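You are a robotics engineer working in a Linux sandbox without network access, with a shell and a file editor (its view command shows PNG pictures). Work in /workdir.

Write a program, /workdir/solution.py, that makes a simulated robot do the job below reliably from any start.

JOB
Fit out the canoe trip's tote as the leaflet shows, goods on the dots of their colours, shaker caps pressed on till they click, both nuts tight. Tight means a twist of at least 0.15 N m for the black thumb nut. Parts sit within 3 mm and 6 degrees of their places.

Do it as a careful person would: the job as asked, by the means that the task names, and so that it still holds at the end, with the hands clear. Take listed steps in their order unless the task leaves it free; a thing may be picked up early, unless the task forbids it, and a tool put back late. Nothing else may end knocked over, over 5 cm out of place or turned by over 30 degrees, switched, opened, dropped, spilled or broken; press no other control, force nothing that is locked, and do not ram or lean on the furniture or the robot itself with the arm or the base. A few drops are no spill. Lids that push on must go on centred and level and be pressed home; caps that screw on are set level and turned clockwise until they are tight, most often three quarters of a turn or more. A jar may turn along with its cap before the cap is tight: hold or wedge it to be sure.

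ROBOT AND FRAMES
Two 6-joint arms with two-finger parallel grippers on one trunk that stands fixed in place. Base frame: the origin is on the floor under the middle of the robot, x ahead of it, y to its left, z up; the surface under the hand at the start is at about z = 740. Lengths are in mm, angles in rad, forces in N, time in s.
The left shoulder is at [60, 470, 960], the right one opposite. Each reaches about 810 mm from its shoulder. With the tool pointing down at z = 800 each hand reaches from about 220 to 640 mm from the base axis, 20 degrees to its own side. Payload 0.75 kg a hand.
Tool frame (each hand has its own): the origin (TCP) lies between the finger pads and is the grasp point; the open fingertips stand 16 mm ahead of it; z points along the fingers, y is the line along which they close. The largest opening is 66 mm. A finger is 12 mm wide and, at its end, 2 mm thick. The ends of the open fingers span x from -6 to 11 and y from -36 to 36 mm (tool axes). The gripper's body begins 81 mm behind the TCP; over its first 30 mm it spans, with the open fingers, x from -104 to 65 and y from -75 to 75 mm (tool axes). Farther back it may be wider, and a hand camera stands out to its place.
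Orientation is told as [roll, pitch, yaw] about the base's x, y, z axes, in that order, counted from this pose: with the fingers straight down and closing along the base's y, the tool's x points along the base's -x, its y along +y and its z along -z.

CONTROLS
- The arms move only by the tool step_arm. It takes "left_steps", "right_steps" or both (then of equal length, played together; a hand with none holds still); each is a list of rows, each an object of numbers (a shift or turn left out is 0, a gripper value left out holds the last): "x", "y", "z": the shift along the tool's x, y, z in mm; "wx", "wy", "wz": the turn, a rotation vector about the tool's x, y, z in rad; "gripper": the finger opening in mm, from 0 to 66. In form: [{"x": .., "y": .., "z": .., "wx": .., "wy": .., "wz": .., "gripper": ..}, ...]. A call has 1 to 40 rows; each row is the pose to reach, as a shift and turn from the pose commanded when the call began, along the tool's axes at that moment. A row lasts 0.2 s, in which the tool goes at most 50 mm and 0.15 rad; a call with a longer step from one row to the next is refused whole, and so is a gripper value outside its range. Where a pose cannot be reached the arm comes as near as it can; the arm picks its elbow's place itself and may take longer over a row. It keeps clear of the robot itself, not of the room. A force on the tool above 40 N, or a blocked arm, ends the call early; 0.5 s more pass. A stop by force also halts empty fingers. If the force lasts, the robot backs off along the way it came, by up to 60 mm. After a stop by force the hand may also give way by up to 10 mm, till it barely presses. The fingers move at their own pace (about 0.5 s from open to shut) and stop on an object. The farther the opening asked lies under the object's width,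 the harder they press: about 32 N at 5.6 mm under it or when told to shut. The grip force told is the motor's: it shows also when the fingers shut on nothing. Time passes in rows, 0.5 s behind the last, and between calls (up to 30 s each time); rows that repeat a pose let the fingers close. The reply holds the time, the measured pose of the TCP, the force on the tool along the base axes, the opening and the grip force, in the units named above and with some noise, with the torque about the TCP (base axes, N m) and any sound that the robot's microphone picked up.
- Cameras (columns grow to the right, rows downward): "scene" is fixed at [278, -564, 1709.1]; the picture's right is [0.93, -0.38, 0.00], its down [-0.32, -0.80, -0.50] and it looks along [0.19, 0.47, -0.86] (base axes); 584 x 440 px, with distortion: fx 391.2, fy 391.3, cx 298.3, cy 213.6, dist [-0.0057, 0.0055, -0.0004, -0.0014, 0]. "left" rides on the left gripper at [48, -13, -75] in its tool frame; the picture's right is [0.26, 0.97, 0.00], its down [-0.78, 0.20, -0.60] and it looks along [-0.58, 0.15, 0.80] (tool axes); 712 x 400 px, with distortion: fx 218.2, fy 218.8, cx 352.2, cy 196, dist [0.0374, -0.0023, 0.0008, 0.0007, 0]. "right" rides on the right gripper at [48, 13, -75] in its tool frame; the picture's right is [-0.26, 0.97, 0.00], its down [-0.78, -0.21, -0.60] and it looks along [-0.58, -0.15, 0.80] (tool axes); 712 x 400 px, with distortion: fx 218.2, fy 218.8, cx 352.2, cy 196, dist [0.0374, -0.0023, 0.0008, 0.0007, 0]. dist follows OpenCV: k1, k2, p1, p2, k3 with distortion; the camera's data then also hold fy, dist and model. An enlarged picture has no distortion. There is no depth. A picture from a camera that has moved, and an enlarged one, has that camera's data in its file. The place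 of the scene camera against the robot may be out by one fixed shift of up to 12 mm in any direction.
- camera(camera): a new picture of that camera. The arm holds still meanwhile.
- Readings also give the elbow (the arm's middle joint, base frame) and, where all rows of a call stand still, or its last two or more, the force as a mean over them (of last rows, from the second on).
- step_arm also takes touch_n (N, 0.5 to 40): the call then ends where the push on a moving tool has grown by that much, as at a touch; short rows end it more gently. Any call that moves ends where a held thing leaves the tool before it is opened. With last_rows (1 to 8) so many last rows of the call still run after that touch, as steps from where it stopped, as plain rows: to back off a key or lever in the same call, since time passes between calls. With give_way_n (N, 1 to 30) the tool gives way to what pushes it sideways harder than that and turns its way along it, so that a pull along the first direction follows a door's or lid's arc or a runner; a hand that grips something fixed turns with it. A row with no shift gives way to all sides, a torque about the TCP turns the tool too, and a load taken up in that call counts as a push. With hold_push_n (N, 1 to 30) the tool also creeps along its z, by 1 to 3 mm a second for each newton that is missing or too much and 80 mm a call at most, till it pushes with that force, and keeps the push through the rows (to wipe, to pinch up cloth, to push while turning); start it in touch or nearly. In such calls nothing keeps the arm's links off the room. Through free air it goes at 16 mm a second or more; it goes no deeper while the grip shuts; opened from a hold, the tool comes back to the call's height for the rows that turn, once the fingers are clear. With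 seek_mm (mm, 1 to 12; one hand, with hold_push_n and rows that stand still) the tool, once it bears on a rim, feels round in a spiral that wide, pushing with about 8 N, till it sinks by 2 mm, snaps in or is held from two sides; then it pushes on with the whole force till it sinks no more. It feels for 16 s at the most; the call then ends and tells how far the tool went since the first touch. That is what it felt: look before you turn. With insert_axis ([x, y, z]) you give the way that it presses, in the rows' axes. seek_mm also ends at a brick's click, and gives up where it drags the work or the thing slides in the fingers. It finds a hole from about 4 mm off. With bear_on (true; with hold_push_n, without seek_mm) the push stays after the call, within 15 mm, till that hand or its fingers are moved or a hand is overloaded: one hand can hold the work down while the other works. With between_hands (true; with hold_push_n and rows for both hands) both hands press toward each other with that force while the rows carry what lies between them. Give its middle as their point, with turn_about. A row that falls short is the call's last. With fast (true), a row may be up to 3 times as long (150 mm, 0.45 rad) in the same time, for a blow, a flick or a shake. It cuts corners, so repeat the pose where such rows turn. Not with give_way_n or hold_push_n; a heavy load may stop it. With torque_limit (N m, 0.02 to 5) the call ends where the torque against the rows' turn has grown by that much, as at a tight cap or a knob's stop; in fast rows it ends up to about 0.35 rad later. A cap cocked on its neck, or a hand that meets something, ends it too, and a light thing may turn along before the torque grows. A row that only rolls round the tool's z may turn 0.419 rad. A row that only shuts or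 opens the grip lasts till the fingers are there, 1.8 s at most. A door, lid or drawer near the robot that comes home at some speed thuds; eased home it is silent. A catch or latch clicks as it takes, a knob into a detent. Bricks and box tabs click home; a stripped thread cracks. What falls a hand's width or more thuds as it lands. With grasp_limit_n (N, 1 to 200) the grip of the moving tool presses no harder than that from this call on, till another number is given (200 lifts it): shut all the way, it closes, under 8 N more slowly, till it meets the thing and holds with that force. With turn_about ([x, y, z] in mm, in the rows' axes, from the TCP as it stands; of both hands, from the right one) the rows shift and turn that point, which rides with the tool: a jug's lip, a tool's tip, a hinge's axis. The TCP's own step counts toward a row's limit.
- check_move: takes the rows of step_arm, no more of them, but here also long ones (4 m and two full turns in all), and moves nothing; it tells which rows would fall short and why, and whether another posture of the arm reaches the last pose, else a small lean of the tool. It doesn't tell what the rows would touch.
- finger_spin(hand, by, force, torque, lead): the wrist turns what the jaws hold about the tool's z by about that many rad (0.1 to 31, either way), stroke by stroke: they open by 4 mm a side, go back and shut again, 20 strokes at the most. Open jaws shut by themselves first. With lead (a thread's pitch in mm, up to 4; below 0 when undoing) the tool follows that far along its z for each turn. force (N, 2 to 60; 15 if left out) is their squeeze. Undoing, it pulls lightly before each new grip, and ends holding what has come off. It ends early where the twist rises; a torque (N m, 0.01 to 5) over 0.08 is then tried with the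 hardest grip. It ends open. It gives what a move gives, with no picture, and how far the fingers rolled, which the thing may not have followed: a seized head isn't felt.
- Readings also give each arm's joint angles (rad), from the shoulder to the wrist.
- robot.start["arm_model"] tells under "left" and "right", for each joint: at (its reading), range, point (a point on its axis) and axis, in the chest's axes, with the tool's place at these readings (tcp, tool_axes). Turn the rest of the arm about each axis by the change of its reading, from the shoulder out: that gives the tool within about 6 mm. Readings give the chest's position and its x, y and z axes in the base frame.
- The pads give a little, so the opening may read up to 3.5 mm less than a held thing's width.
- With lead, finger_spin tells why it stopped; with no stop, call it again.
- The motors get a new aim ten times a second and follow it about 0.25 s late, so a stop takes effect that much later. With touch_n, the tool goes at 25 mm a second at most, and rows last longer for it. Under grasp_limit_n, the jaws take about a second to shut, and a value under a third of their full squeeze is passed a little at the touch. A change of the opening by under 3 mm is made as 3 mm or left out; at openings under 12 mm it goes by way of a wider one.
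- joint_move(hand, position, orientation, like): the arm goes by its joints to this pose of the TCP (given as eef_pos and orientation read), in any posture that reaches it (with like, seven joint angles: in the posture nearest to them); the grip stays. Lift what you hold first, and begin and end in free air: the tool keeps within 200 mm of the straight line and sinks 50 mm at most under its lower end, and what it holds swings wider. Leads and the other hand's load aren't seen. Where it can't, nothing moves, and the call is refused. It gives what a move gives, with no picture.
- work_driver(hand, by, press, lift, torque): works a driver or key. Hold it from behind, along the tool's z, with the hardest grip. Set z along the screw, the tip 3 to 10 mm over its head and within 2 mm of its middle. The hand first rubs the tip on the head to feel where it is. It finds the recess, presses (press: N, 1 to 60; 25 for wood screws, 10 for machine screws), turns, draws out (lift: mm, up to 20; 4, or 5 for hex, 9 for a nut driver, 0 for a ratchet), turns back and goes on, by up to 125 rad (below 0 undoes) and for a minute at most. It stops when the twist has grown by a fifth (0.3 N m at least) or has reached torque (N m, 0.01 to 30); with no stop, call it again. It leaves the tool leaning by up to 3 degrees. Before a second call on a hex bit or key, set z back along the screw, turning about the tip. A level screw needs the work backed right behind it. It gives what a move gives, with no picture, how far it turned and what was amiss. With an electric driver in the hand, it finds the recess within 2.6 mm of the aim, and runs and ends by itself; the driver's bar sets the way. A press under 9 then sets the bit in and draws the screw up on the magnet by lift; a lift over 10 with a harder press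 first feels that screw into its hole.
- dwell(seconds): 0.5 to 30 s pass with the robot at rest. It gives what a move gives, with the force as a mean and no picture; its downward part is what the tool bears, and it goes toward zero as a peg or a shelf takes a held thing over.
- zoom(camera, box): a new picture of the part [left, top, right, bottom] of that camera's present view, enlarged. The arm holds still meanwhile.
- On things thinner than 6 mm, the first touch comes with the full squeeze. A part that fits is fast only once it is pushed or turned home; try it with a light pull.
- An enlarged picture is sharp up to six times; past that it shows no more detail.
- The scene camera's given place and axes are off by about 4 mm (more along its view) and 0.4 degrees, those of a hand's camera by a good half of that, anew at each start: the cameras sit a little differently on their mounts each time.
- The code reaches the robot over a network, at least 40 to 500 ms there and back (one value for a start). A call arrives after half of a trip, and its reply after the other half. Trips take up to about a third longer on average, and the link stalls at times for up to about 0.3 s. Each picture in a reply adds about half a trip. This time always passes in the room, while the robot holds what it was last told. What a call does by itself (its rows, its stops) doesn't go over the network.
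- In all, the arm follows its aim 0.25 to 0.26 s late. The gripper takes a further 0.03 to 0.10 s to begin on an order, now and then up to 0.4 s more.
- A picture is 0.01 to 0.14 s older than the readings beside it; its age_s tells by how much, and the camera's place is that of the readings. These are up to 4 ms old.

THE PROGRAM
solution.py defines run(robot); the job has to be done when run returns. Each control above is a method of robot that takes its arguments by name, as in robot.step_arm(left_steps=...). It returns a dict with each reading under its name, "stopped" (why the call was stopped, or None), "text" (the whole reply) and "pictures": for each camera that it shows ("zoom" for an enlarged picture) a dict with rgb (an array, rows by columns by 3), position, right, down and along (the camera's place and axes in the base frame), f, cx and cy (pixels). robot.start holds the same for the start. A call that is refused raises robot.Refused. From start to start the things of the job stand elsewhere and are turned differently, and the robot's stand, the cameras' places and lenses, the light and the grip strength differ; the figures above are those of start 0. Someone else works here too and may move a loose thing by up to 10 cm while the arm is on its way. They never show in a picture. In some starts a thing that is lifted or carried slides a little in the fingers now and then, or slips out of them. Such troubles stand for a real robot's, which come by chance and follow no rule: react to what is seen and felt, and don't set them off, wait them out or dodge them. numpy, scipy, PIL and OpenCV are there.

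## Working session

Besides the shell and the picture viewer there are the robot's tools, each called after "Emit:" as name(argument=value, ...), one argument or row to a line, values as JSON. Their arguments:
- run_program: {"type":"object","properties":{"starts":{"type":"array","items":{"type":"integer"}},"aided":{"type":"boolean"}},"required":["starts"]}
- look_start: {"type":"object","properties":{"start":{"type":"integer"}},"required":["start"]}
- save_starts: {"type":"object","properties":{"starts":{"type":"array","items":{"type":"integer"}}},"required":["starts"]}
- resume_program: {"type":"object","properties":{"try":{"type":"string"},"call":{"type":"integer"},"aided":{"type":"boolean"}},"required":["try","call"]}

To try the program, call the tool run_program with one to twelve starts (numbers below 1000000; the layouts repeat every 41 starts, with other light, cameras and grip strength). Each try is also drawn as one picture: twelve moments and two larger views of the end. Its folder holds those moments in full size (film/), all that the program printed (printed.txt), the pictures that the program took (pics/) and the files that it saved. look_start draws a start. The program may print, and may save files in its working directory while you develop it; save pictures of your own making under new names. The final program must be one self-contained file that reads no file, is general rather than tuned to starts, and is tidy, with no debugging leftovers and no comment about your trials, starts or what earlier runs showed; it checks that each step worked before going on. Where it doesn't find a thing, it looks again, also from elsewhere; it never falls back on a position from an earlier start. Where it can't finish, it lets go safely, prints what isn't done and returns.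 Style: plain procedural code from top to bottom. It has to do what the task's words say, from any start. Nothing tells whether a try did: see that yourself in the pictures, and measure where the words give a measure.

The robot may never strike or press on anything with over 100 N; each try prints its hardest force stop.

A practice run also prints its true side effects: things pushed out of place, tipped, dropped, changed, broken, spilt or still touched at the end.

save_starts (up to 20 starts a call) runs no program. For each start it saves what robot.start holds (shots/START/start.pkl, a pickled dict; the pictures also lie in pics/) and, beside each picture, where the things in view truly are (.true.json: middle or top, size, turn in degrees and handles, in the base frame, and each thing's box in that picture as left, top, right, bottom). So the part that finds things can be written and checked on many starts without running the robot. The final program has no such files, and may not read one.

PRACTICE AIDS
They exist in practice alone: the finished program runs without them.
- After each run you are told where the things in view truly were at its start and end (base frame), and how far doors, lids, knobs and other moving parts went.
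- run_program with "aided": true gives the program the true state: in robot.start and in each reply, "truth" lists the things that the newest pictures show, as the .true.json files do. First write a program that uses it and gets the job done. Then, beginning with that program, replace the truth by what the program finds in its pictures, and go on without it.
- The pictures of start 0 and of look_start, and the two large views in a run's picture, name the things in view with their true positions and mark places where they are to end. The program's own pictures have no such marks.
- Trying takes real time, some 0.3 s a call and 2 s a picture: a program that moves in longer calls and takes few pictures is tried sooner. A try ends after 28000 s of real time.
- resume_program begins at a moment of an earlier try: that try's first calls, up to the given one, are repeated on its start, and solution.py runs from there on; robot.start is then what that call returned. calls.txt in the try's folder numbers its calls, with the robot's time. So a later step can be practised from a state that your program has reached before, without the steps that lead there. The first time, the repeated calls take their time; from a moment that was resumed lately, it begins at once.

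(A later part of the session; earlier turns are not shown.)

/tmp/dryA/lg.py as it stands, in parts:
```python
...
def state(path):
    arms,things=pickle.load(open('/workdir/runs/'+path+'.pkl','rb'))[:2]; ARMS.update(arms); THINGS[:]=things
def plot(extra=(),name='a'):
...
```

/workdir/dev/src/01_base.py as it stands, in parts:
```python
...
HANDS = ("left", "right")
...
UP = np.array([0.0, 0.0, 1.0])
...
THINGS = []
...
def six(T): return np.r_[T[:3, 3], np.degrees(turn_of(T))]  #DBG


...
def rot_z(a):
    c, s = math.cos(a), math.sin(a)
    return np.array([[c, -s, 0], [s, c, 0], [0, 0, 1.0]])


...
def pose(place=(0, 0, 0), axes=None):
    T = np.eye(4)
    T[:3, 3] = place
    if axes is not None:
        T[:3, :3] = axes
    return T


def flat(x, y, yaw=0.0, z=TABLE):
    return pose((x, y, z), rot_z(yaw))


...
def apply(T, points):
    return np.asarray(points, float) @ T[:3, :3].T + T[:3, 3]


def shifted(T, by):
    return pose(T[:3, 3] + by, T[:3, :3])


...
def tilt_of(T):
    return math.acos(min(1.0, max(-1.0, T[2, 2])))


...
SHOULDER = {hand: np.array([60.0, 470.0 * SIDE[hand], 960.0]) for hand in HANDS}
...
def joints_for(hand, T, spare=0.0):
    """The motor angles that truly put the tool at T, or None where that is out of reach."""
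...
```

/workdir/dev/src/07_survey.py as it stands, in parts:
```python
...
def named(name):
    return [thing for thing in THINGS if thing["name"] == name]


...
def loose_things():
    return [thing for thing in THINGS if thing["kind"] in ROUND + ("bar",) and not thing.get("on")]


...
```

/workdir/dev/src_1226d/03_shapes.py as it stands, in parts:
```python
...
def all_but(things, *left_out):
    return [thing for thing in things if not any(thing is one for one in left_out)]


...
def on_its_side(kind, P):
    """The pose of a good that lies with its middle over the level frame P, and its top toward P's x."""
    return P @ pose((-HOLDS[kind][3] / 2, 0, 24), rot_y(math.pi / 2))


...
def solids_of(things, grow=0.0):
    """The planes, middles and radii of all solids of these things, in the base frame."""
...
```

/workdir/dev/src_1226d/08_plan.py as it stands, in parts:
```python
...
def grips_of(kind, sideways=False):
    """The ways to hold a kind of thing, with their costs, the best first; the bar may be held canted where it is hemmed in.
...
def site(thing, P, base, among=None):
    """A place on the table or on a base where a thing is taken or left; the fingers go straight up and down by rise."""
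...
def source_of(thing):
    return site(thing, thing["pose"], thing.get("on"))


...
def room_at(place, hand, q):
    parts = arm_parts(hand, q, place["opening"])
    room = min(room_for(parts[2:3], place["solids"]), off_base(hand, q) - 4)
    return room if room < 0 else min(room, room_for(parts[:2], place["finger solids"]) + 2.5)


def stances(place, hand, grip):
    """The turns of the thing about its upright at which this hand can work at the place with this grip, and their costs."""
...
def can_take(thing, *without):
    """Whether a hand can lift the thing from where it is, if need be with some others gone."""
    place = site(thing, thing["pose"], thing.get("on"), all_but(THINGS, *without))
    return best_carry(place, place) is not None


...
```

```bash
cd /workdir/dev; cat > q34.py <<'E'
from lg import *
state('049_start53/trouble49'); t=named('oil flask')[0]
src=source_of(t)
for h in HANDS:
    for c,g in grips_of('flask',True)+grips_of('flask'):
        st=stances(src,h,g)
        if st: print(h,round(c,2),np.round(six(g)),len(st))
print('without:')
for o in all_but(loose_things(),t):
    if np.linalg.norm(o['pose'][:3,3]-t['pose'][:3,3])<250:
        s=site(t,t['pose'],None,all_but(THINGS,o))
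        print(o['name'],can_take(o),sum(len(stances(s,h,g)) for h in HANDS for c,g in grips_of('flask',True)))
plot()
E
./build.sh ulib.py; python3 q34.py; grep -n "" /workdir/runs/048_start46/calls.txt | sed -n 503,527p | cut -c1-220; cat src/09_handle.py
```

```text
2482 ../solution.py
without:
chili shaker True 0
pepper shaker True 0
match tin True 0
503:503 1006.7 s step_arm
504:504 1008.8 s step_arm
505:505 1010.7 s step_arm
506:506 1011.8 s step_arm
507:507 1011.9 s zoom
508:508 1013.0 s step_arm
509:509 1015.1 s step_arm
510:510 1017.1 s step_arm
511:511 1019.2 s step_arm
512:512 1021.2 s step_arm
513:513 1023.3 s step_arm
514:514 1025.3 s step_arm
515:515 1027.4 s step_arm
516:516 1029.4 s step_arm
517:517 1031.5 s step_arm
518:518 1033.5 s step_arm
519:519 1035.7 s step_arm
520:520 1037.7 s step_arm
521:521 1039.8 s step_arm
522:522 1041.8 s step_arm
523:523 1043.9 s step_arm
524:524 1045.2 s step_arm
525:525 1045.3 s zoom
526:526 1054.4 s step_arm
527:527 1058.0 s step_arm
# ---------------------------------------------------------------- looking, taking and leaving

SLIDES = ([pose(axes=rot_y(turn)) for turn in np.radians(range(-28, 29, 4))]
          + [pose((x, 0, z), rot_y(turn)) for x in (-5, 0, 5) for z in (-4, 0, 4, 8) for turn in (-0.1, 0, 0.1) if x or z])


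def corners_of(thing):
    return apply(thing["pose"], np.vstack(SHAPES[thing["kind"]]["corners"]))


def around(P, half, height):
    return apply(P, [(a * half, b * half, z) for a in (-1, 1) for b in (-1, 1) for z in (0, height)])


def level(thing):
    if not lies(thing):
        put(thing, flat(*thing["pose"][:2, 3], yaw_of(thing["pose"])))


def fit_standing(views, thing, doubt=2.5):
    """Fit a thing that stands on the table, with all that is on it; raises Trouble if it isn't there."""
    level(thing)
    group = [thing] + riders_of(thing)
    turn = 2.0 if lies(thing) else 0.0 if thing["kind"] in ROUND else 0.3 * doubt
    entry = loose(thing, (doubt, doubt, 0.3 if thing["kind"] == "bar" else 0.8), (0.15, 0.15, turn), footing(thing))
    shares = fit(views, group, [entry])
    dbg('    fit', thing['name'], overall(shares), sum(n for _, n in shares), 'moved', six(inverse(entry['first']) @ thing['pose']))  #DBG
    if overall(shares) < 0.42:
        put(thing, entry["first"])
        raise Trouble(f"the {thing['name']} isn't where it was")


def fit_rider(views, thing):
    """Fit a thing by itself on the base on which it stands; returns the share of its edges that were found."""
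    entry = loose(thing, (2, 2, 0.3), (0.2, 0.2, 0))
    share = overall(fit(views, [thing], [entry]))
    dbg('    rider', thing['name'], share, thing['pose'][:3, 3] - entry['first'][:3, 3])  #DBG
    if share < 0.4:
        thing["pose"] = entry["first"]
    return share


def fit_held(views, hand, base=None):
    """Fit the thing in the hand, which may have slid in the fingers, and the one that it is going to.

    Returns the share of the held thing's edges that were found.
    """
    held, T = ARMS[hand]["held"], tool(hand)
    pinch, group = T @ pose((0, 0, 10)), [] if base is None else [base] + riders_of(base)
    first = held["pose"]

    def in_fingers():
        return loose(held, (1.5, 0.3, 1.5), (0.3, 1.5, 0.3), pinch)

    def fit_all():
        free = [in_fingers()] + [loose(view, 1.5, 0.3, T) for view in views if view["hand"] != hand]
        if base is not None:
            level(base)
            free.append(loose(base, (2, 2, 0.8), (0.15, 0.15, 0.6), pose((*T[:2, 3], TABLE))))
        shares = fit(views, [held] + group, free)
        dbg('    held', held['name'], np.array(shares[0]), overall(shares[1:]), 'slid', six(inverse(pinch) @ held['pose'] @ inverse(first) @ pinch), 'base', six(inverse(free[-1]['about']) @ free[-1]['item']['pose'] @ inverse(free[-1]['first']) @ free[-1]['about']))  #DBG
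        if base is not None and overall(shares[1:]) < 0.4:
            put(base, free[-1]["first"])
            raise Trouble(f"the {base['name']} isn't where it was")
        return overall(shares[:1])

    def best_of(poses):
        tries = []
        for held["pose"] in poses:
            tries.append((overall(fit(views, [held], [in_fingers()])), held["pose"]))
        return max(tries, key=lambda entry: entry[0])

    share = fit_all()
    if share < 0.6 or len(views) > 1 and share < 0.75:
        tries = [(share + 0.1, held["pose"])]
        room = HOLDS[held["kind"]][3] - apply(inverse(first), pinch[:3, 3])[2]
        sunk = best_of([first @ pose(-depth * UP) for depth in np.arange(0, max(room, 0) + 5, 3.0)])[1]
        for start in (first, sunk):
            tries.append(best_of([pinch @ slide @ inverse(pinch) @ start for slide in SLIDES]))
        held["pose"] = max(tries, key=lambda entry: entry[0])[1]
        share = fit_all()
    held["in hand"] = inverse(T) @ held["pose"]
    return share


def check_held(views, hand, base):
    if fit_held(views, hand, base) < 0.4:
        raise Trouble(f"the {ARMS[hand]['held']['name']} doesn't show in the fingers")


def watch(hand, points, toward, distance=280.0):
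    """Move a free hand to where its camera sees as many of the points as it can, looking roughly along toward."""
    rng, middle, stands = np.random.default_rng(4), points.mean(0), []
    solids, blinds = obstacles(hand), solids_of(THINGS + other_arm(hand), -0.6)
    for _ in range(500):
        yaw, pitch = rng.uniform(-math.pi, math.pi), rng.uniform(0.5, 1.3)
        sight = math.cos(pitch) * heading(yaw) - math.sin(pitch) * UP
        eye = middle - sight * distance * rng.uniform(0.8, 1.5)
        T = lookout(hand, middle, eye, yaw + rng.normal() * 0.6)
        q = joints_for(hand, T, 0.1)
        if q is not None and T[2, 3] > TABLE + 190 and T[2, 2] < -0.45:
            view = wide_view(hand, T)
            seen = in_frame(view, project(view, points), 20) & ~hidden(points, eye, blinds) & ~hidden(points, eye, solids_of(fingers(T, OPEN), 2.0))
            stands.append((3 * seen.mean() + abs(sight @ toward) - np.linalg.norm(eye - middle) / distance, q))
    open_wide(hand)
    stands = [q for _, q in sorted(stands, key=lambda stand: -stand[0]) if room_for(moving_parts(hand, q), solids) >= FAR]
    for q in stands[:6]:
        legs = route(hand, ARMS[hand]["aim"], q)
        if legs:
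            return follow(hand, legs)
    raise Trouble(f"the {hand} hand finds no place to look from")


def open_wide(hand):
    if ARMS[hand]["width"] < OPEN - 3:
        set_fingers(hand, OPEN)


def grasp(thing, hand, grip, opening, rise, width):
    """Look at the thing from right above, and grip it where it is that wide."""
    arm = ARMS[hand]
    travel(hand, posture(hand, shifted(thing["pose"] @ grip, rise * UP)))
    open_wide(hand)
    views = [snap(hand, corners_of(thing), 15)]
    fit_standing(views, thing.get("on") or thing)
    if thing.get("on") and fit_rider(views, thing) < 0.25 and thing["kind"] in ROUND:
        thing["on"] = None
        raise Trouble(f"the {thing['name']} isn't where it was")
    if opening < OPEN - 3:
        set_fingers(hand, opening)
    T = thing["pose"] @ grip
    glide(hand, shifted(T, 12 * UP))
    settle(hand, T, [(0, 0, 10)], 0.6 if thing["kind"] == "nut" else 1.0)
    close_on(hand, width)
    dbg('  gripped', thing['name'], arm['width'], six(inverse(T) @ tool(hand)))  #DBG
    if abs(arm["width"] + 1.2 - width) > 3.0:
        set_fingers(hand, opening)
        glide(hand, shifted(T, rise * UP))
        raise Trouble(f"the {thing['name']} isn't in the fingers")
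    seat = inverse(tool(hand)) @ thing["pose"]
    thing["in hand"] = shifted(seat, (0, -(seat @ grip @ (0, 0, 10, 1))[1], 0))
    arm["held"] = thing


def take(thing, plan):
    """Grip the thing as planned, and lift it."""
    hand, place = plan["hand"], source_of(thing)
    thing["pose"] = plan["from"]["pose"]
    grasp(thing, hand, plan["grip"], place["opening"], place["rise"], HOLDS[thing["kind"]][2])
    thing.update(home=(thing["pose"], thing.get("on")), on=None)
    lift(hand, place["rise"])


def lift(hand, rise):
    """Take the fingers straight up; at the end of the arm's reach the hand leans for it."""
    path = [raised(hand, ARMS[hand]["q"], height) for height in np.linspace(0, rise, 2 + int(rise / 10))[1:]]
    path = [q for q in path if q is not None]
    if path and not sweep(hand, path, 15.0):
        raise Trouble(f"the {hand} hand was stopped on its way up")


def let_go(hand, opening, rise):
    """Open the fingers and lift them straight off the thing."""
    ARMS[hand]["held"] = None
    set_fingers(hand, min(OPEN, opening))
    lift(hand, rise)


def over(hand, P, height):
    """The tool pose that holds the thing in the hand that high over the pose P."""
    return shifted(P @ inverse(ARMS[hand]["held"]["in hand"]), height * UP)


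def hover(hand, P, height, marks, within):
    """Bring the held thing that high over P, with its marks right to within that much sideways."""
    settle(hand, over(hand, P, height), apply(ARMS[hand]["held"]["in hand"], marks), within)


def lower(hand, P, height, pace=6.0):
    """Push the held thing down to that height over P; returns how far over P it got."""
    if not glide(hand, over(hand, P, height), pace, pressing=True):
        raise Trouble(f"the {hand} hand was stopped on its way down")
    dbg('    lower', height, six(inverse(P) @ ARMS[hand]['held']['pose']), ARMS[hand]['force'])  #DBG
    return ARMS[hand]["held"]["pose"][2, 3] - P[2, 3]


def off_by(thing, P, marks=((0, 0, 0),)):
    """How far the thing's marks lie from their places, sideways and in height."""
    miss = apply(thing["pose"], marks) - apply(P, marks)
    return np.linalg.norm(miss[:, :2], axis=1).max(), np.abs(miss[:, 2]).max()


def stand(hand, P, within):
    """Stand the held thing down at P; it is lifted and set down again while it lands too far off."""
    for attempt in range(5):
        hover(hand, P, 3, [(0, 0, 0)], 0.7 * within)
        height = lower(hand, P, -2.5, 4.0)
        if height > 4.0:
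            raise Trouble(f"the {ARMS[hand]['held']['name']} doesn't go down")
        if off_by(ARMS[hand]["held"], P)[0] < within * (1 + 0.15 * attempt):
            return


def enter(hand, P, mouth, ends):
    """Feed the held thing into guides that begin at the height mouth; returns whether it went in."""
    for _ in range(5):
        hover(hand, P, mouth + 3, ends, 0.6)
        if lower(hand, P, mouth - 7, 2.0) < mouth - 4.5:
            return True
    return False


def leave(hand, P, base):
    """Let go of the held thing, which stands at about P."""
    thing = ARMS[hand]["held"]
    thing.update(on=base, pose=pose((*thing["pose"][:2, 3], P[2, 3]), P[:3, :3]))
    place = source_of(thing)
    let_go(hand, place["opening"], place["rise"])


def set_down(hand, P, base):
    """Stand the held thing at P, on the table or on a base."""
    thing = ARMS[hand]["held"]
    travel(hand, posture(hand, over(hand, P, site(thing, P, base)["rise"])))
    fit_held([snap(hand, corners_of(thing), 15)], hand)
    if "divider" in thing["kind"]:
        enter(hand, P, 14, [(-50, 0, 0), (50, 0, 0)])
    else:
        hover(hand, P, 6, [(0, 0, 0)], 1.5)
    lower(hand, P, -3, 3.0)
    leave(hand, P, base)


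def put_back(hand):
    """Stand the held thing where it was taken, or else on the nearest free spot that the hand reaches."""
    thing = ARMS[hand]["held"]
    fit_held([snap(hand, corners_of(thing), 15)], hand)
    spots = sorted(free_spots(thing), key=lambda P: np.linalg.norm(P[:3, 3] - thing["pose"][:3, 3]))
    for P, base in [thing["home"]] + [(P, None) for P in spots]:
        found = stances(site(thing, P, base), hand, inverse(thing["in hand"]))
        if found:
            return set_down(hand, min(found, key=lambda stance: stance["cost"])["pose"], base)
    set_down(hand, *thing["home"])


def free_hands():
    """Put back what a hand still holds, and take both hands up and away."""
    for hand in HANDS:
        arm = ARMS[hand]
        held = arm["held"]
        if held is not None and "home" in held:
            if arm["width"] > 2:
                put_back(hand)
            elif "divider" in held["kind"]:
                held["pose"], held["on"] = held["home"]
            else:
                lose(held)
        arm["held"] = None
        if arm["width"] < OPEN - 3:
            set_fingers(hand, min(OPEN, arm["width"] + 10))
        higher = raised(hand, arm["q"], 60.0)
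        if higher is not None and tool(hand)[2, 3] < TABLE + 230:
            sweep(hand, [higher], 15.0)
        open_wide(hand)
    for hand in HANDS:
        park(hand)
```

```bash
cd /workdir/dev; sed -n 1,185p src/03_shapes.py; sed -n 213,244p src/03_shapes.py; cat q29.py
```

```text
# ---------------------------------------------------------------- shapes
# A shape holds convex solids (as planes), points on its sharp edges with their directions, and barrels:
# round parts (one end, its radius, the other end, its radius) whose outline depends on the view.

PLANES = 20
FLOOR = 9.0
WALL = 52.0
POST = 150.0
STUD = 176.0
STUD_X = 146.5
PITCH = 66.0
DOT_RADIUS = 16.75
RACK_ROWS = (0.0, 40.0, 80.0, 120.0)
GOODS = {
    "oil flask": ("flask", -1.5, 0.5, (0.09, 0.08, -0.56)),
    "syrup flask": ("flask", -0.5, 0.5, (0.01, -0.41, -0.69)),
    "soap flask": ("flask", 0.5, 0.5, (-0.90, -0.32, 0.37)),
    "match tin": ("tin", 1.5, 0.5, (-0.28, -0.10, 0.23)),
    "salt shaker": ("shaker", -1.5, -0.5, (0.32, 0.49, 0.74)),
    "pepper shaker": ("shaker", -0.5, -0.5, (-0.87, -0.71, -0.40)),
    "cinnamon shaker": ("shaker", 0.5, -0.5, (-0.23, -0.51, -0.54)),
    "chili shaker": ("shaker", 1.5, -0.5, (-0.01, -0.83, -0.67)),
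}
DOTS = np.array([(column * PITCH, row * PITCH, FLOOR) for _, column, row, _ in GOODS.values()])
DOT_TINTS = np.array([tint for *_, tint in GOODS.values()])


def hull(corners):
    corners = np.asarray(corners, float)
    planes = ConvexHull(corners).equations
    planes = planes[np.unique(np.round(planes * (200, 200, 200, 5)), axis=0, return_index=True)[1]]
    assert len(planes) <= PLANES, len(planes)  #DBG
    middle = (corners.min(0) + corners.max(0)) / 2
    return np.resize(planes, (PLANES, 4)), middle, np.linalg.norm(corners - middle, axis=1).max(), corners


def block(xs, ys, zs):
    return hull([(x, y, z) for x in xs for y in ys for z in zs])


def drum(x, y, z0, r0, z1, r1):
    turns = np.arange(16) * math.pi / 8
    return hull([(x + r * math.cos(a), y + r * math.sin(a), z) for z, r in ((z0, r0), (z1, r1)) for a in turns])


def edge(*corners):
    rows = []
    for a, b in zip(np.array(corners, float), np.array(corners[1:], float)):
        length = np.linalg.norm(b - a)
        count = max(1, round(length))
        rows += [np.concatenate([a + (b - a) * (i + 0.5) / count, (b - a) / length]) for i in range(count)]
    return np.array(rows)


def ring(x, y, z, radius):
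    a = np.linspace(0, 2 * math.pi, max(12, round(2 * math.pi * radius)), endpoint=False)
    return np.column_stack([x + radius * np.cos(a), y + radius * np.sin(a), 0 * a + z, -np.sin(a), np.cos(a), 0 * a])


def shape(solids, edges=(), barrels=()):
    planes, middles, radii, corners = zip(*solids)
    return {"planes": np.array(planes), "middles": np.array(middles), "radii": np.array(radii), "corners": corners,
            "barrels": list(barrels), "edges": np.vstack(list(edges) + [np.zeros((0, 6))])}


def tote_shape():
    solids = [block((-139.5, 139.5), (-73.5, 73.5), (0, FLOOR))]
    edges = [ring(x, y, z + 0.2, DOT_RADIUS) for x, y, z in DOTS] + [edge((-129.5, -68.5, WALL), (129.5, -68.5, WALL))]
    barrels = []
    for s in (-1, 1):
        solids += [block((-139.5, 139.5), (63.5 * s, 73.5 * s), (0, WALL)), block((129.5 * s, 139.5 * s), (-73.5, 73.5), (0, WALL)),
                   hull([(s * STUD_X + u * a, v * b, z) for u in (-1, 1) for v in (-1, 1) for a, b in ((7, 11.8), (5.8, 13))
                         for z in (4, POST)]), drum(s * STUD_X, 0, POST, 3, STUD, 3)]
        barrels += [((s * STUD_X, 0, POST + 2), 2.9, (s * STUD_X, 0, STUD - 2), 2.9)]
        barrels += [((s * STUD_X + u, v, WALL + 10), 2, (s * STUD_X + u, v, POST - 4), 2) for u in (-5, 5) for v in (-11, 11)]
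        edges += [edge((-139, 73.5 * s, WALL), (139, 73.5 * s, WALL))]
        for x in (-PITCH, 0, PITCH):
            for u in (-1, 1):
                edges += [edge((x + 4.3 * u, 63.5 * s, WALL), (x + 4.3 * u, 68.5 * s, WALL)),
                          edge((x + 2.9 * u, 63.5 * s, FLOOR + 10), (x + 2.9 * u, 63.5 * s, WALL - 4))]
        for a, b in ((-129.5, -70.3), (-61.7, -4.3), (4.3, 61.7), (70.3, 129.5)):
            edges += [edge((a, 63.5 * s, WALL), (b, 63.5 * s, WALL))]
        for v in (-1, 1):
            edges += [edge((129.5 * s, 63.5 * v, WALL), (129.5 * s, 4.3 * v, WALL), (134.5 * s, 4.3 * v, WALL)),
                      edge((139.5 * s, 73 * v, WALL), (139.5 * s, 15 * v, WALL)),
                      edge((129.5 * s, 2.9 * v, FLOOR + 10), (129.5 * s, 2.9 * v, WALL - 4))]
    return shape(solids, edges, barrels)


def turned_shape(profile, rings):
    """A round thing, from the (height, radius) corners of its profile and those that show as rings."""
    parts = [(z0, r0, z1, r1) for (z0, r0), (z1, r1) in zip(profile, profile[1:]) if z1 > z0]
    return shape([drum(0, 0, *part) for part in parts], [ring(0, 0, z, r) for z, r in rings],
                 [((0, 0, z0), r0, (0, 0, z1), r1) for z0, r0, z1, r1 in parts if z1 - z0 > 8])


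def divider_shape(half, slots, mouth):
    """A divider whose slots open toward its top (mouth 1) or its foot (mouth -1)."""
    open_z, root_z, shut_z = 30 + 29.8 * mouth, 30 - 0.5 * mouth, 30 - 29.8 * mouth
    ends = [-half] + [x + d for x in slots for d in (-2.9, 2.9)] + [half]
    solids = [block((-half, half), (-2.5, 2.5), (shut_z, root_z))]
    solids += [block(span, (-2.5, 2.5), (shut_z, open_z)) for span in zip(ends[::2], ends[1::2])]
    edges = [edge((x, -2.5, 59.8), (x, 2.5, 59.8)) for x in (-half, half)]
    for y in (-2.5, 2.5):
        edges += [edge((-half + 2, y, shut_z), (half - 2, y, shut_z))]
        edges += [edge((a + 2, y, open_z), (b - 2, y, open_z)) for a, b in zip(ends[::2], ends[1::2])]
        edges += [edge((x, y, 2), (x, y, 59.8)) for x in (-half, half)]
        edges += [edge((x, y, root_z), (x, y, open_z - 2 * mouth)) for x in ends[1:-1]]
    return shape(solids, edges)


def bar_shape():
    solids = [hull([(x, s * y, 8 + t * z) for x in (-136, 136) for s in (-1, 1) for t in (-1, 1) for y, z in ((12, 5), (9, 8))])]
    barrels = [((-130, y, z), 4.7, (130, y, z), 4.7) for y in (-7, 7) for z in (5, 11)]
    edges = []
    for x in (-STUD_X, STUD_X):
        solids.append(drum(x, 0, 0, 13, 16, 13))
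        barrels.append(((x, 0, 0), 12.9, (x, 0, 16), 12.9))
        edges += [ring(x, 0, 0, 12.9), ring(x, 0, 16, 12.9)] + [ring(x, 0, 16, 3.67)] * 2
    return shape(solids, edges, barrels)


def finger_shape(s):
    rows = ((16.5, -2, 8.5, 0, 2), (-35, -21, 23, 4.5, 24.5), (-50, -27, 30, 6.5, 27), (-81, -25, 25, 7.5, 28))
    return shape([hull([(x, s * y, z) for z, x0, x1, y0, y1 in rows for x in (x0, x1) for y in (y0, y1)])])


def palm_shape(s):
    return shape([block((-18, 18), (-75, 75), (-96, -80)), block((38, 65), (-26 * s, 0), (-90, -66)),
                  block((-104, -55), (-21, 21), (-137, -96)), block((-55, 60), (-21, 21), (-130, -96)),
                  drum(0, 0, -230, 45, -130, 45)])


SHAPES = {
    "table": shape([block((0, 690), (-650, 650), (-40, 0))], [edge((350, 650, 0), (0, 650, 0), (0, -650, 0), (350, -650, 0))]),
    "leaflet": shape([hull([(x, y, z) for y in (-212, 212) for x, z in ((0, 0), (152, 263), (200, 0))])],
                     [edge((0, -212, 0), (0, 212, 0)), edge((48.5, -202, 84), (48.5, 202, 84))]),
    "tote": tote_shape(),
    "long divider": divider_shape(133.8, (-PITCH, 0, PITCH), 1),
    "short divider": divider_shape(67.9, (0,), -1),
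    "rack": shape([block((-76, 76), (-24, 144), (0, 8))]
                  + [block((28 * s, 52 * s), (y + 3.3 * t, y + 8.3 * t), (0, 22))
                     for s in (-1, 1) for t in (-1, 1) for y in RACK_ROWS]),
    "bar": bar_shape(),
    "shaker": turned_shape([(0, 23.9), (73.8, 23.9), (73.8, 18), (84, 18)], [(0, 23.9), (73.8, 23.9), (73.8, 18), (84, 18)]),
    "capped shaker": turned_shape([(0, 23.9), (85, 23.9), (85, 22.9), (89, 22.9)], [(0, 23.9), (74.4, 23.9), (89, 22.9)]),
    "flask": turned_shape([(0, 24.3), (87.8, 24.3), (99.8, 14), (112.7, 14), (113.7, 13)],
                          [(0, 24.3), (87.8, 24.3), (99.8, 14), (113.7, 13)]),
    "tin": turned_shape([(0, 23.3), (84, 23.3), (84, 23.5), (93.5, 23.5), (95, 22)], [(0, 23.3), (84, 23.5), (95, 22)]),
    "cap": turned_shape([(0, 23.8), (10, 23.8), (10, 22.9), (14, 22.9)], [(0, 23.8), (14, 22.9)]),
    "nut": turned_shape([(2.4, 13.7), (14.4, 13.6)], [(2.4, 13.7), (14.4, 13.5), (14.4, 3.37), (14.4, 3.37)]),
    "finger+": finger_shape(1),
    "finger-": finger_shape(-1),
    "left palm": palm_shape(1),
    "right palm": palm_shape(-1),
    "base": shape([block((-300, 168), (-585, 585), (700, 830))] + [drum(x, y, 830, 100, 960, 100) for x, y, _ in SHOULDER.values()]),
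    "limb": shape([drum(0, 0, -40, 45, FOREARM, 35)]),
}


def fingers(T, width):
    return [{"kind": "finger+", "pose": T @ pose((0, width / 2, 0))}, {"kind": "finger-", "pose": T @ pose((0, -width / 2, 0))}]


def arm_parts(hand, q, width):
    """The fingers, the palm and the two limbs of an arm, as things."""
    T = true_tool(hand, q)
    joints = [SHOULDER[hand], links(hand, q)[0], apply(T, (0, 0, -WRIST_TO_TCP))]
    parts = fingers(T, width) + [{"kind": hand + " palm", "pose": T}]
    for start, (x, y, z) in zip(joints, np.diff(joints, axis=0)):
        parts.append({"kind": "limb", "pose": pose(start, rot_z(math.atan2(y, x)) @ rot_y(math.atan2(math.hypot(x, y), z)))})
    return parts


def other_arm(hand):
    return arm_parts(OTHER[hand], ARMS[OTHER[hand]]["q"], ARMS[OTHER[hand]]["width"])


def all_but(things, *left_out):
    return [thing for thing in things if not any(thing is one for one in left_out)]


def forget(thing):
    THINGS[:] = all_but(THINGS, thing)

        rider["pose"] = T @ inverse(thing["pose"]) @ rider["pose"]
    thing["pose"] = T


def solids_of(things, grow=0.0):
    """The planes, middles and radii of all solids of these things, in the base frame."""
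    planes, middles, radii = [np.zeros((0, PLANES, 4))], [np.zeros((0, 3))], [np.zeros(0)]
    for thing in things:
        form = SHAPES[thing["kind"]]
        planes.append(form["planes"] @ inverse(thing["pose"]) - (0, 0, 0, grow))
        middles.append(apply(thing["pose"], form["middles"]))
        radii.append(form["radii"] + 2 * abs(grow))
    return np.concatenate(planes), np.concatenate(middles), np.concatenate(radii)


def hidden(points, eye, solids):
    """Which of the points have one of the solids between them and the eye."""
    planes, middles, radii = solids
    rays = points - eye
    length = np.linalg.norm(rays, axis=1, keepdims=True)
    along = np.clip((rays / length) @ (middles - eye).T, 0, length)
    point, solid = np.nonzero(((middles - eye) ** 2).sum(1) - along * (2 * (rays / length) @ (middles - eye).T - along) < radii ** 2)
    near = np.einsum("nkj,nj->nk", planes[solid, :, :3], points[point]) + planes[solid, :, 3]
    far = (planes[..., :3] @ eye + planes[..., 3])[solid]
    cut = near / np.where(near == far, 1e-9, near - far)
    enter = np.where(near > 0, np.where(far > 0, 2.0, cut), 0.0).max(1, initial=0)
    leave = np.where((near <= 0) & (far > 0), cut, 1.0).min(1, initial=1)
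    result = np.zeros(len(points), bool)
    result[point[enter < leave]] = True
    return result


from dry3 import *
import dry3
ok=0;n=0
for seed in range(int(sys.argv[1]),int(sys.argv[2])):
    r=np.random.default_rng(seed)
    state(sorted(glob.glob(f'/workdir/runs/0[34][39]_start{seed%20}/k6.pkl'))[-1][14:-4])
    t=named(['salt shaker','match tin','oil flask'][seed%3])[0]
    while True:
        t['pose']=on_its_side(t['kind'],flat(r.uniform(230,650),r.uniform(-500,100),r.uniform(-3.14,3.14)))
        if on_table([footing(t)[:3,3]],10,600) and gap(apply(t['pose'],skin_of(t)),solids_of(all_but(THINGS,t,*named('table'))))>3: break
    p=footing(t)[:2,3].round(); d=t['pose'][:2,2].round(1); S.either_way=lambda t,T,v:(1,T); log=[]; S.dbg=lambda *a: a[0]=='stand up' and log.append((a[2],round(float(a[3]),1),round(a[4]))); t0=time.time()
    g=round(gap(apply(t['pose'],skin_of(t)),solids_of(all_but(THINGS,t,*named('table')))))
    try: stand_up(t); res='ok' if not lies(t) else 'STILL'
    except Trouble as e: res=str(e)
    print(seed,p,d,g,res,log,'%.0fs'%(time.time()-t0),flush=True)
```

```bash
cd /workdir/dev; cat src/04_travel.py; sed -n 20,202p src/01_base.py
```

```text
# ---------------------------------------------------------------- keeping clear

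FAR = 30.0
BASE = solids_of([{"kind": "base", "pose": np.eye(4)}])


def skin(corners, step):
    """Points about step apart on a convex solid, its corners and edges first."""
    count = int(2 * np.ptp(corners, axis=0).max() / step) + 1
    shares = np.array([(i, j, count - i - j) for i in range(count + 1) for j in range(count + 1 - i)]) / count
    shares = shares[np.argsort(-(shares == 0).sum(1), kind="stable")]
    points = np.einsum("sk,fkj->sfj", shares, corners[ConvexHull(corners).simplices]).reshape(-1, 3)
    return points[np.unique(np.floor(points / step), axis=0, return_index=True)[1]]


def skin_of(thing):
    form = SHAPES[thing["kind"]]
    if "skin" not in form:
        form["skin"] = np.vstack([skin(corners, max(6.0, radius / 7 if radius > 150 else min(11.0, radius / 7)))
                                  for corners, radius in zip(form["corners"], form["radii"])])
    return form["skin"]


def gap(points, solids):
    """How far the points stay from the solids, up to FAR."""
    planes, low, high = solids[0], points.min(0), points.max(0)
    nearest = planes[..., :3] @ ((low + high) / 2) + planes[..., 3] - np.abs(planes[..., :3]) @ ((high - low) / 2)
    planes = planes[nearest.max(1, initial=-FAR) < FAR].transpose(1, 0, 2).reshape(-1, 4).astype(np.float32)
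    depths = planes[:, :3] @ points.T.astype(np.float32) + planes[:, 3:]
    return float(depths.reshape(PLANES, -1).max(0).min(initial=FAR))


def room_for(parts, solids):
    return min(gap(apply(part["pose"], skin_of(part)), solids) for part in parts)


def off_base(hand, q):
    """How far the hand stays from the robot's own base, both truly and as the arm's controller reckons it."""
    tools = [T for T in (forward(hand, q), true_tool(hand, q)) if T[0, 3] < 430]
    return min([room_for(fingers(T, OPEN) + [{"kind": hand + " palm", "pose": T}], BASE) for T in tools], default=FAR)


def obstacles(hand):
    """The solids that this hand has to keep clear of."""
    things = solids_of(all_but(THINGS, ARMS[hand]["held"]))
    return tuple(np.concatenate(pair) for pair in zip(things, solids_of(other_arm(hand), 8.0)))


def moving_parts(hand, q):
    parts, held = arm_parts(hand, q, ARMS[hand]["width"]), ARMS[hand]["held"]
    if held is not None:
        parts.append({"kind": held["kind"], "pose": parts[2]["pose"] @ held["in hand"]})
    return parts[:3] + parts[4:]


def leg(hand, a, b):
    """Joint angles along the line from a to b, with the wrist turned so that a held thing stays upright."""
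    count, held = 1 + int(np.abs((b - a) * (600, 600, 450, 250, 250, 150)).max() / 12), ARMS[hand]["held"]
    path = list(np.linspace(a, b, count + 1))
    if held is not None:
        ups = [forward(hand, q)[:3, :3] @ held["in hand"][:3, 2] for q in path]
        for i in range(1, count):
            T, up = forward(hand, path[i]), ups[0] + (ups[-1] - ups[0]) * i / count
            axes = rot_about(np.cross(ups[i], up)) @ T[:3, :3]
            path[i] = backward(hand, pose(T[:3, 3] + WRIST_TO_TCP * (axes[:, 2] - T[:3, 2]), axes))
    return path


def leg_is_clear(hand, path, solids, ends, spare):
    """Whether the arm can follow the path with room to spare; near the ends it need have no more room than there."""
    path = np.array(path)
    if not in_range(path, -0.1) or np.abs(np.diff(path, axis=0)).max() > 0.4:
        return False
    for q in path[np.argsort(SPREAD[:len(path)])]:
        parts = moving_parts(hand, q)
        wanted = min([spare] + [room - 1.5 + 0.1 * np.linalg.norm(parts[2]["pose"][:3, 3] - place) for place, room in ends])
        if min(room_for(parts, solids), off_base(hand, q)) < wanted:
            return False
    return True


def raised(hand, q, rise):
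    """Joint angles for the tool that much higher, leaning and drawn in as far as the arm's reach asks."""
    T = true_tool(hand, q)
    out = heading(outward(hand, T))
    for k in range(60):
        axes = rot_about(np.cross(out, UP) * min(0.0175 * k, 0.28)) @ T[:3, :3]
        higher = joints_for(hand, pose(T[:3, 3] + rise * UP - 7.5 * max(0, k - 16) * out, axes), -0.05)
        if higher is not None and np.abs(higher - q).max() < 1.5:
            return higher
    return None


def route(hand, start, goal, spare=14.0):
    """The legs of a clear way between two postures, over all that stands on the table; None if there is none."""
    solids, known, rng = obstacles(hand), {}, np.random.default_rng(3)
    ends = [(true_tool(hand, q)[:3, 3], min(room_for(moving_parts(hand, q), solids), off_base(hand, q)))
            for q in (start, goal)]

    def legs_through(*stops):
        stops = [start] + [q for q in stops if q is not None] + [goal]
        for a, b in zip(stops, stops[1:]):
            key = a.tobytes() + b.tobytes()
            if key not in known:
                path = leg(hand, a, b)
                known[key] = path if leg_is_clear(hand, path, solids, ends, spare) else None
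            if known[key] is None:
                return None
        return [known[a.tobytes() + b.tobytes()] for a, b in zip(stops, stops[1:])]

    rises, above = np.array([0, 25, 55, 90, 130, 180, 240]), []
    ceiling = TABLE + (125 if ARMS[hand]["held"] is None else 160)
    for q in (start, goal):
        lowest = min(apply(part["pose"], skin_of(part))[:, 2].min() for part in moving_parts(hand, q))
        least = max(0.0, ceiling - lowest) if np.linalg.norm(ends[0][0] - ends[1][0]) > 90 else 0.0
        above.append([raised(hand, q, rise) if rise else None for rise in least + rises])
    for i, j in sorted(np.ndindex(len(rises), len(rises)), key=sum):
        legs = legs_through(above[0][i], above[1][j])
        if legs:
            return legs
    for _ in range(150):
        a, b = (side[rng.integers(5)] for side in above)
        middle = raised(hand, (start + goal) / 2 + rng.normal(size=6) * (0.3, 0.15, 0.3, 0, 0, 0.5), rng.uniform(40, 220))
        held = ARMS[hand]["held"]
        if middle is not None and (held is None or tilt_of(true_tool(hand, middle) @ held["in hand"]) < 0.45):
            legs = legs_through(a, middle, b)
            if legs:
                return legs
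    return route(hand, start, goal, 6.0) if spare > 6 else None


def follow(hand, legs):
    pace = 40.0 if ARMS[hand]["held"] is None else 25.0
    if not play_rows(hand, [q for path in legs for q in paced(hand, path, pace) + [path[-1]]]):
        raise Trouble(f"the {hand} hand was stopped on its way")


def parking(hand):
    return joints_for(hand, pose((290, 430 * SIDE[hand], 1090), pointing_down(0.0)))


def park(hand):
    """Draw the hand back to its own side, high above everything."""
    if np.abs(ARMS[hand]["q"] - parking(hand)).max() > 0.15:
        legs = route(hand, ARMS[hand]["aim"], parking(hand))
        if legs is None:
            raise Trouble(f"the {hand} hand can't draw back")
        follow(hand, legs)


def travel(hand, goal):
    """Take the hand to a posture by a clear way, with the other one out of that way."""
    park(OTHER[hand])
    legs = route(hand, ARMS[hand]["aim"], goal)
    if legs is None:
        raise Trouble(f"the {hand} hand finds no clear way")
    follow(hand, legs)


UP = np.array([0.0, 0.0, 1.0])

STATE = {}
ARMS = {}
THINGS = []
MISSING = []
LOG = []  #DBG
def dbg(*a):  #DBG
    with open('dbg.txt', 'a') as f: print(f"[{STATE.get('calls', 0)} {STATE.get('time', 0):.0f}s]", *[np.round(v, 2).tolist() if isinstance(v, (np.ndarray, float, np.floating)) else v for v in a], file=f)  #DBG
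def six(T): return np.r_[T[:3, 3], np.degrees(turn_of(T))]  #DBG


class Trouble(Exception):
    """A step did not come out as it should."""


# ---------------------------------------------------------------- poses

def rot_x(a):
    c, s = math.cos(a), math.sin(a)
    return np.array([[1.0, 0, 0], [0, c, -s], [0, s, c]])


def rot_y(a):
    c, s = math.cos(a), math.sin(a)
    return np.array([[c, 0, s], [0, 1.0, 0], [-s, 0, c]])


def rot_z(a):
    c, s = math.cos(a), math.sin(a)
    return np.array([[c, -s, 0], [s, c, 0], [0, 0, 1.0]])


def rot_about(w):
    angle = math.sqrt(w[0] ** 2 + w[1] ** 2 + w[2] ** 2)
    if angle < 1e-15:
        return np.eye(3)
    k = np.array([[0, -w[2], w[1]], [w[2], 0, -w[0]], [-w[1], w[0], 0]]) / angle
    return np.eye(3) + math.sin(angle) * k + (1 - math.cos(angle)) * k @ k


def pose(place=(0, 0, 0), axes=None):
    T = np.eye(4)
    T[:3, 3] = place
    if axes is not None:
        T[:3, :3] = axes
    return T


def flat(x, y, yaw=0.0, z=TABLE):
    return pose((x, y, z), rot_z(yaw))


def inverse(T):
    return pose(-T[:3, :3].T @ T[:3, 3], T[:3, :3].T)


def apply(T, points):
    return np.asarray(points, float) @ T[:3, :3].T + T[:3, 3]


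def shifted(T, by):
    return pose(T[:3, 3] + by, T[:3, :3])


def turn_of(T):
    return Rotation.from_matrix(T[:3, :3]).as_rotvec()


def twist_of(T):
    return np.concatenate([T[:3, 3], turn_of(T)])


def twisted(x):
    return pose(x[:3], rot_about(x[3:6]))


def yaw_of(T):
    return math.atan2(T[1, 0], T[0, 0])


def tilt_of(T):
    return math.acos(min(1.0, max(-1.0, T[2, 2])))


def heading(a):
    return np.array([math.cos(a), math.sin(a), 0.0])


def between(A, B, t):
    return pose(A[:3, 3] + t * (B[:3, 3] - A[:3, 3]), A[:3, :3] @ rot_about(t * turn_of(inverse(A) @ B)))


def pointing_down(yaw, lean=0.0):
    """Tool axes with the camera looking toward yaw, and the fingers leaning that way by lean."""
    return rot_z(yaw) @ rot_y(math.pi - lean)


# ---------------------------------------------------------------- kinematics

UPPER_ARM = np.array([60.0, 0.0, 300.0])
FOREARM = 300.0
WRIST_TO_TCP = 200.0
SHOULDER = {hand: np.array([60.0, 470.0 * SIDE[hand], 960.0]) for hand in HANDS}
JOINT_LOW = np.array([-2.9, -1.7, 0.5, -2.2, 0.2, -2.92])
JOINT_HIGH = np.array([2.9, 1.205, 2.75, 2.2, 2.12, 2.92])
LEEWAY = np.array([1.0, 0.05, 1.0, 1.0, 0.5, 1.0])
MOUNT = {hand: pose((47.72, -12.63 * SIDE[hand], -75.0),
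                    rot_z(-math.pi / 2 - 0.2587 * SIDE[hand]) @ rot_x(0.6395) @ rot_z(math.pi)) for hand in HANDS}


def outward(hand, P):
    """The direction from a hand's shoulder to a place, seen from above."""
    return math.atan2(P[1, 3] - SHOULDER[hand][1], P[0, 3] - SHOULDER[hand][0])


def links(hand, q):
    """The elbow, the wrist and the tool pose at these six joint angles."""
    way = -SIDE[hand]
    axes = rot_z(way * q[0]) @ rot_y(q[1])
    elbow = SHOULDER[hand] + axes @ UPPER_ARM
    axes = axes @ rot_y(q[2])
    wrist = elbow + FOREARM * axes[:, 2]
    axes = axes @ rot_z(way * q[3]) @ rot_y(q[4]) @ rot_z(way * q[5])
    return elbow, wrist, pose(wrist + WRIST_TO_TCP * axes[:, 2], axes)


def forward(hand, q):
    return links(hand, q)[2]


def backward(hand, T):
    """The joint angles, elbow up, for a tool pose; beyond its reach the arm is taken as stretched."""
    way = -SIDE[hand]
    x, y, z = T[:3, 3] - WRIST_TO_TCP * T[:3, 2] - SHOULDER[hand]
    upper, crook = math.hypot(UPPER_ARM[0], UPPER_ARM[2]), math.atan2(UPPER_ARM[0], UPPER_ARM[2])
    bend = math.acos(min(1.0, max(-1.0, (x * x + y * y + z * z - upper ** 2 - FOREARM ** 2) / (2 * upper * FOREARM))))
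    swing = math.atan2(y, x)
    lift = (math.atan2(math.hypot(x, y), z) - crook
            - math.atan2(FOREARM * math.sin(bend), upper + FOREARM * math.cos(bend)))
    W = (rot_z(swing) @ rot_y(lift + bend + crook)).T @ T[:3, :3]
    return np.array([way * swing, lift, bend + crook, way * math.atan2(W[1, 2], W[0, 2]),
                     math.acos(min(1.0, max(-1.0, W[2, 2]))), way * math.atan2(W[2, 1], -W[2, 0])])


def joint_errors(q, trim):
    """How far the links truly stand from the motors' readings: offsets, sag under their weight and gearing."""
    fore = q[1] + q[2]
    on_wrist = 0.7 * (math.sin(fore) * math.cos(q[4]) + math.cos(fore) * math.sin(q[4]) * math.cos(q[3]))
    on_elbow = 3.7 * math.sin(fore) + on_wrist
    on_shoulder = 6.4 * math.sin(q[1] + 0.2) + on_elbow
    on_roll = -0.7 * math.sin(fore) * math.sin(q[4]) * math.sin(q[3])
    load = np.array([0.0, on_shoulder - 7, on_elbow - 3.5, on_roll, on_wrist, 0.0])
    return trim[0:6] + trim[12:18] * load + trim[18:24] * (q - (0.7, 0.4, 1.2, 0.0, 1.3, 0.0))


def true_stand(hand, trim):
    return shifted(twisted(trim[24:30]), SHOULDER[hand]) @ pose(-SHOULDER[hand])


def true_tool(hand, q, trim=None):
    if trim is None:
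        return ARMS[hand]["stand"] @ forward(hand, q + joint_errors(q, ARMS[hand]["trim"]))
    return true_stand(hand, trim) @ forward(hand, q + joint_errors(q, trim))


def true_mount(hand, trim=None):
    return MOUNT[hand] @ twisted((ARMS[hand]["trim"] if trim is None else trim)[6:12])


def in_range(q, spare):
    return (q > JOINT_LOW + spare * LEEWAY).all() and (q < JOINT_HIGH - spare * LEEWAY).all()


def joints_for(hand, T, spare=0.0):
    """The motor angles that truly put the tool at T, or None where that is out of reach."""
    real = backward(hand, inverse(ARMS[hand]["stand"]) @ T)
    if real[2] < JOINT_LOW[2] - 0.1:
        return None
    q = real - joint_errors(real - ARMS[hand]["trim"][:6], ARMS[hand]["trim"])
    return q if in_range(q, spare) else None
```

```bash
cd /workdir/dev; cat > q35.py <<'E'
from lg import *
state('049_start53/trouble49'); t=named('oil flask')[0]
THINGS[:]=named('table')+[t]
def ok(P,rolls,lim):
    place=site(t,P,None)
    for c,g in grips_of('flask',True):
        if room_for([{'kind':'left palm','pose':g},{'kind':'right palm','pose':g}],solids_of([dict(t,pose=np.eye(4))]))<5: continue
        for h in HANDS:
            for turn in np.radians([a+r for a in (0,180) for r in rolls]):
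                T=P@pose(axes=rot_z(turn))@g
                if np.linalg.norm(apply(T,(0,0,-200))-SHOULDER[h])>620 or T[2,2]>-lim: continue
                q,top=joints_for(h,T,0.08),joints_for(h,shifted(T,place['rise']*UP),0.02)
                if q is None or top is None or np.abs(q-top).max()>0.9: continue
                if room_at(place,h,q)>4.5: return True
    return False
import functools
G=grips_of('flask',True)
G=[(c,g) for c,g in G if room_for([{'kind':'left palm','pose':g},{'kind':'right palm','pose':g}],solids_of([dict(t,pose=np.eye(4))]))>=5]
grips_of=lambda *a:G
rf=room_for
def room_for(p,s): return 9
print(place:=site(t,t['pose'],None)['rise'])
for rolls,lim in (((0,),0.66),((0,-20,20),0.66),((0,-20,20),0.5),((0,-20,20,-30,30),0.5)):
    print(rolls,lim,'case',ok(t['pose'],rolls,lim))
    for x in (700,650,600,550,500,450):
        print(x,[sum(ok(on_its_side('flask',flat(x,y,a)),rolls,lim) for a in np.radians(range(0,180,18))) for y in (0,-75,-150,-225,-300,-400)])
E
python3 q35.py
```

```text
70.0
(0,) 0.66 case True
700 [0, 3, 4, 5, 7, 7]
650 [3, 5, 6, 7, 9, 10]
600 [8, 6, 8, 10, 10, 10]
550 [10, 10, 10, 10, 10, 10]
500 [10, 10, 10, 10, 10, 10]
450 [10, 10, 10, 10, 10, 10]
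(0, -20, 20) 0.66 case True
700 [0, 4, 6, 8, 10, 10]
650 [4, 7, 9, 10, 10, 10]
600 [10, 9, 10, 10, 10, 10]
550 [10, 10, 10, 10, 10, 10]
500 [10, 10, 10, 10, 10, 10]
450 [10, 10, 10, 10, 10, 10]
(0, -20, 20) 0.5 case True
700 [0, 4, 6, 8, 10, 10]
650 [4, 7, 9, 10, 10, 10]
600 [10, 9, 10, 10, 10, 10]
550 [10, 10, 10, 10, 10, 10]
500 [10, 10, 10, 10, 10, 10]
450 [10, 10, 10, 10, 10, 10]
(0, -20, 20, -30, 30) 0.5 case True
700 [0, 5, 8, 10, 10, 10]
650 [5, 9, 10, 10, 10, 10]
600 [10, 10, 10, 10, 10, 10]
550 [10, 10, 10, 10, 10, 10]
500 [10, 10, 10, 10, 10, 10]
450 [10, 10, 10, 10, 10, 10]
```

```bash
cd /workdir/dev; cat > q36.py <<'E'
from lg import *
state('049_start53/trouble49'); t=named('oil flask')[0]
G=grips_of('flask',True)
G=[(c,g) for c,g in G if room_for([{'kind':'left palm','pose':g},{'kind':'right palm','pose':g}],solids_of([dict(t,pose=np.eye(4))]))>=5]
def ok(P,rolls,lim,among=None):
    place=site(t,P,None,among); out=[]
    for c,g in G:
        for h in HANDS:
            for turn in np.radians([a+r for a in (0,180) for r in rolls]):
                T=P@pose(axes=rot_z(turn))@g
                if np.linalg.norm(apply(T,(0,0,-200))-SHOULDER[h])>620 or T[2,2]>-lim: continue
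                q,top=joints_for(h,T,0.08),joints_for(h,shifted(T,place['rise']*UP),0.02)
                if q is None or top is None or np.abs(q-top).max()>0.9: continue
                out.append((round(room_at(place,h,q),1),h,round(np.degrees(turn)),round(180-np.degrees(tilt_of(g))),round(g[2,3]),round(T[2,2],2)))
    return sorted(out,reverse=True)[:3]
for rolls,lim in (((0,),0.66),((0,-12,12,-24,24),0.66),((0,-12,12,-24,24),0.5)):
    print(rolls,lim,ok(t['pose'],rolls,lim))
    for o in all_but(loose_things(),t):
        if np.linalg.norm(o['pose'][:3,3]-t['pose'][:3,3])<200: print('   without',o['name'],ok(t['pose'],rolls,lim,all_but(THINGS,o)))
plot()
E
python3 q36.py
```

```text
(0,) 0.66 [(-3.4, 'left', 0, 132, 19, np.float64(-0.74)), (-9.5, 'left', 0, 138, 19, np.float64(-0.67)), (-20.8, 'left', 180, 138, 37, np.float64(-0.67))]
   without pepper shaker [(-3.4, 'left', 0, 132, 19, np.float64(-0.74)), (-9.5, 'left', 0, 138, 19, np.float64(-0.67)), (-20.8, 'left', 180, 138, 37, np.float64(-0.67))]
   without match tin [(-3.4, 'left', 0, 132, 19, np.float64(-0.74)), (-9.5, 'left', 0, 138, 19, np.float64(-0.67)), (-20.8, 'left', 180, 138, 37, np.float64(-0.67))]
(0, -12, 12, -24, 24) 0.66 [(7.4, 'right', 12, 120, 21, np.float64(-0.85)), (6.8, 'right', 24, 120, 21, np.float64(-0.79)), (6.4, 'left', -24, 126, 20, np.float64(-0.74))]
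   without pepper shaker [(8.3, 'right', 24, 120, 21, np.float64(-0.79)), (7.4, 'right', 12, 120, 21, np.float64(-0.85)), (7.0, 'right', 24, 114, 22, np.float64(-0.83))]
   without match tin [(26.0, 'left', -24, 120, 41, np.float64(-0.79)), (25.9, 'left', -24, 132, 59, np.float64(-0.68)), (21.3, 'left', -24, 114, 22, np.float64(-0.83))]
(0, -12, 12, -24, 24) 0.5 [(7.4, 'right', 12, 120, 21, np.float64(-0.85)), (6.8, 'right', 24, 120, 21, np.float64(-0.79)), (6.4, 'left', -24, 126, 20, np.float64(-0.74))]
   without pepper shaker [(8.3, 'right', 24, 120, 21, np.float64(-0.79)), (7.4, 'right', 12, 120, 21, np.float64(-0.85)), (7.0, 'right', 24, 114, 22, np.float64(-0.83))]
   without match tin [(26.0, 'left', -24, 120, 41, np.float64(-0.79)), (25.9, 'left', -24, 132, 59, np.float64(-0.68)), (21.3, 'left', -24, 114, 22, np.float64(-0.83))]
```

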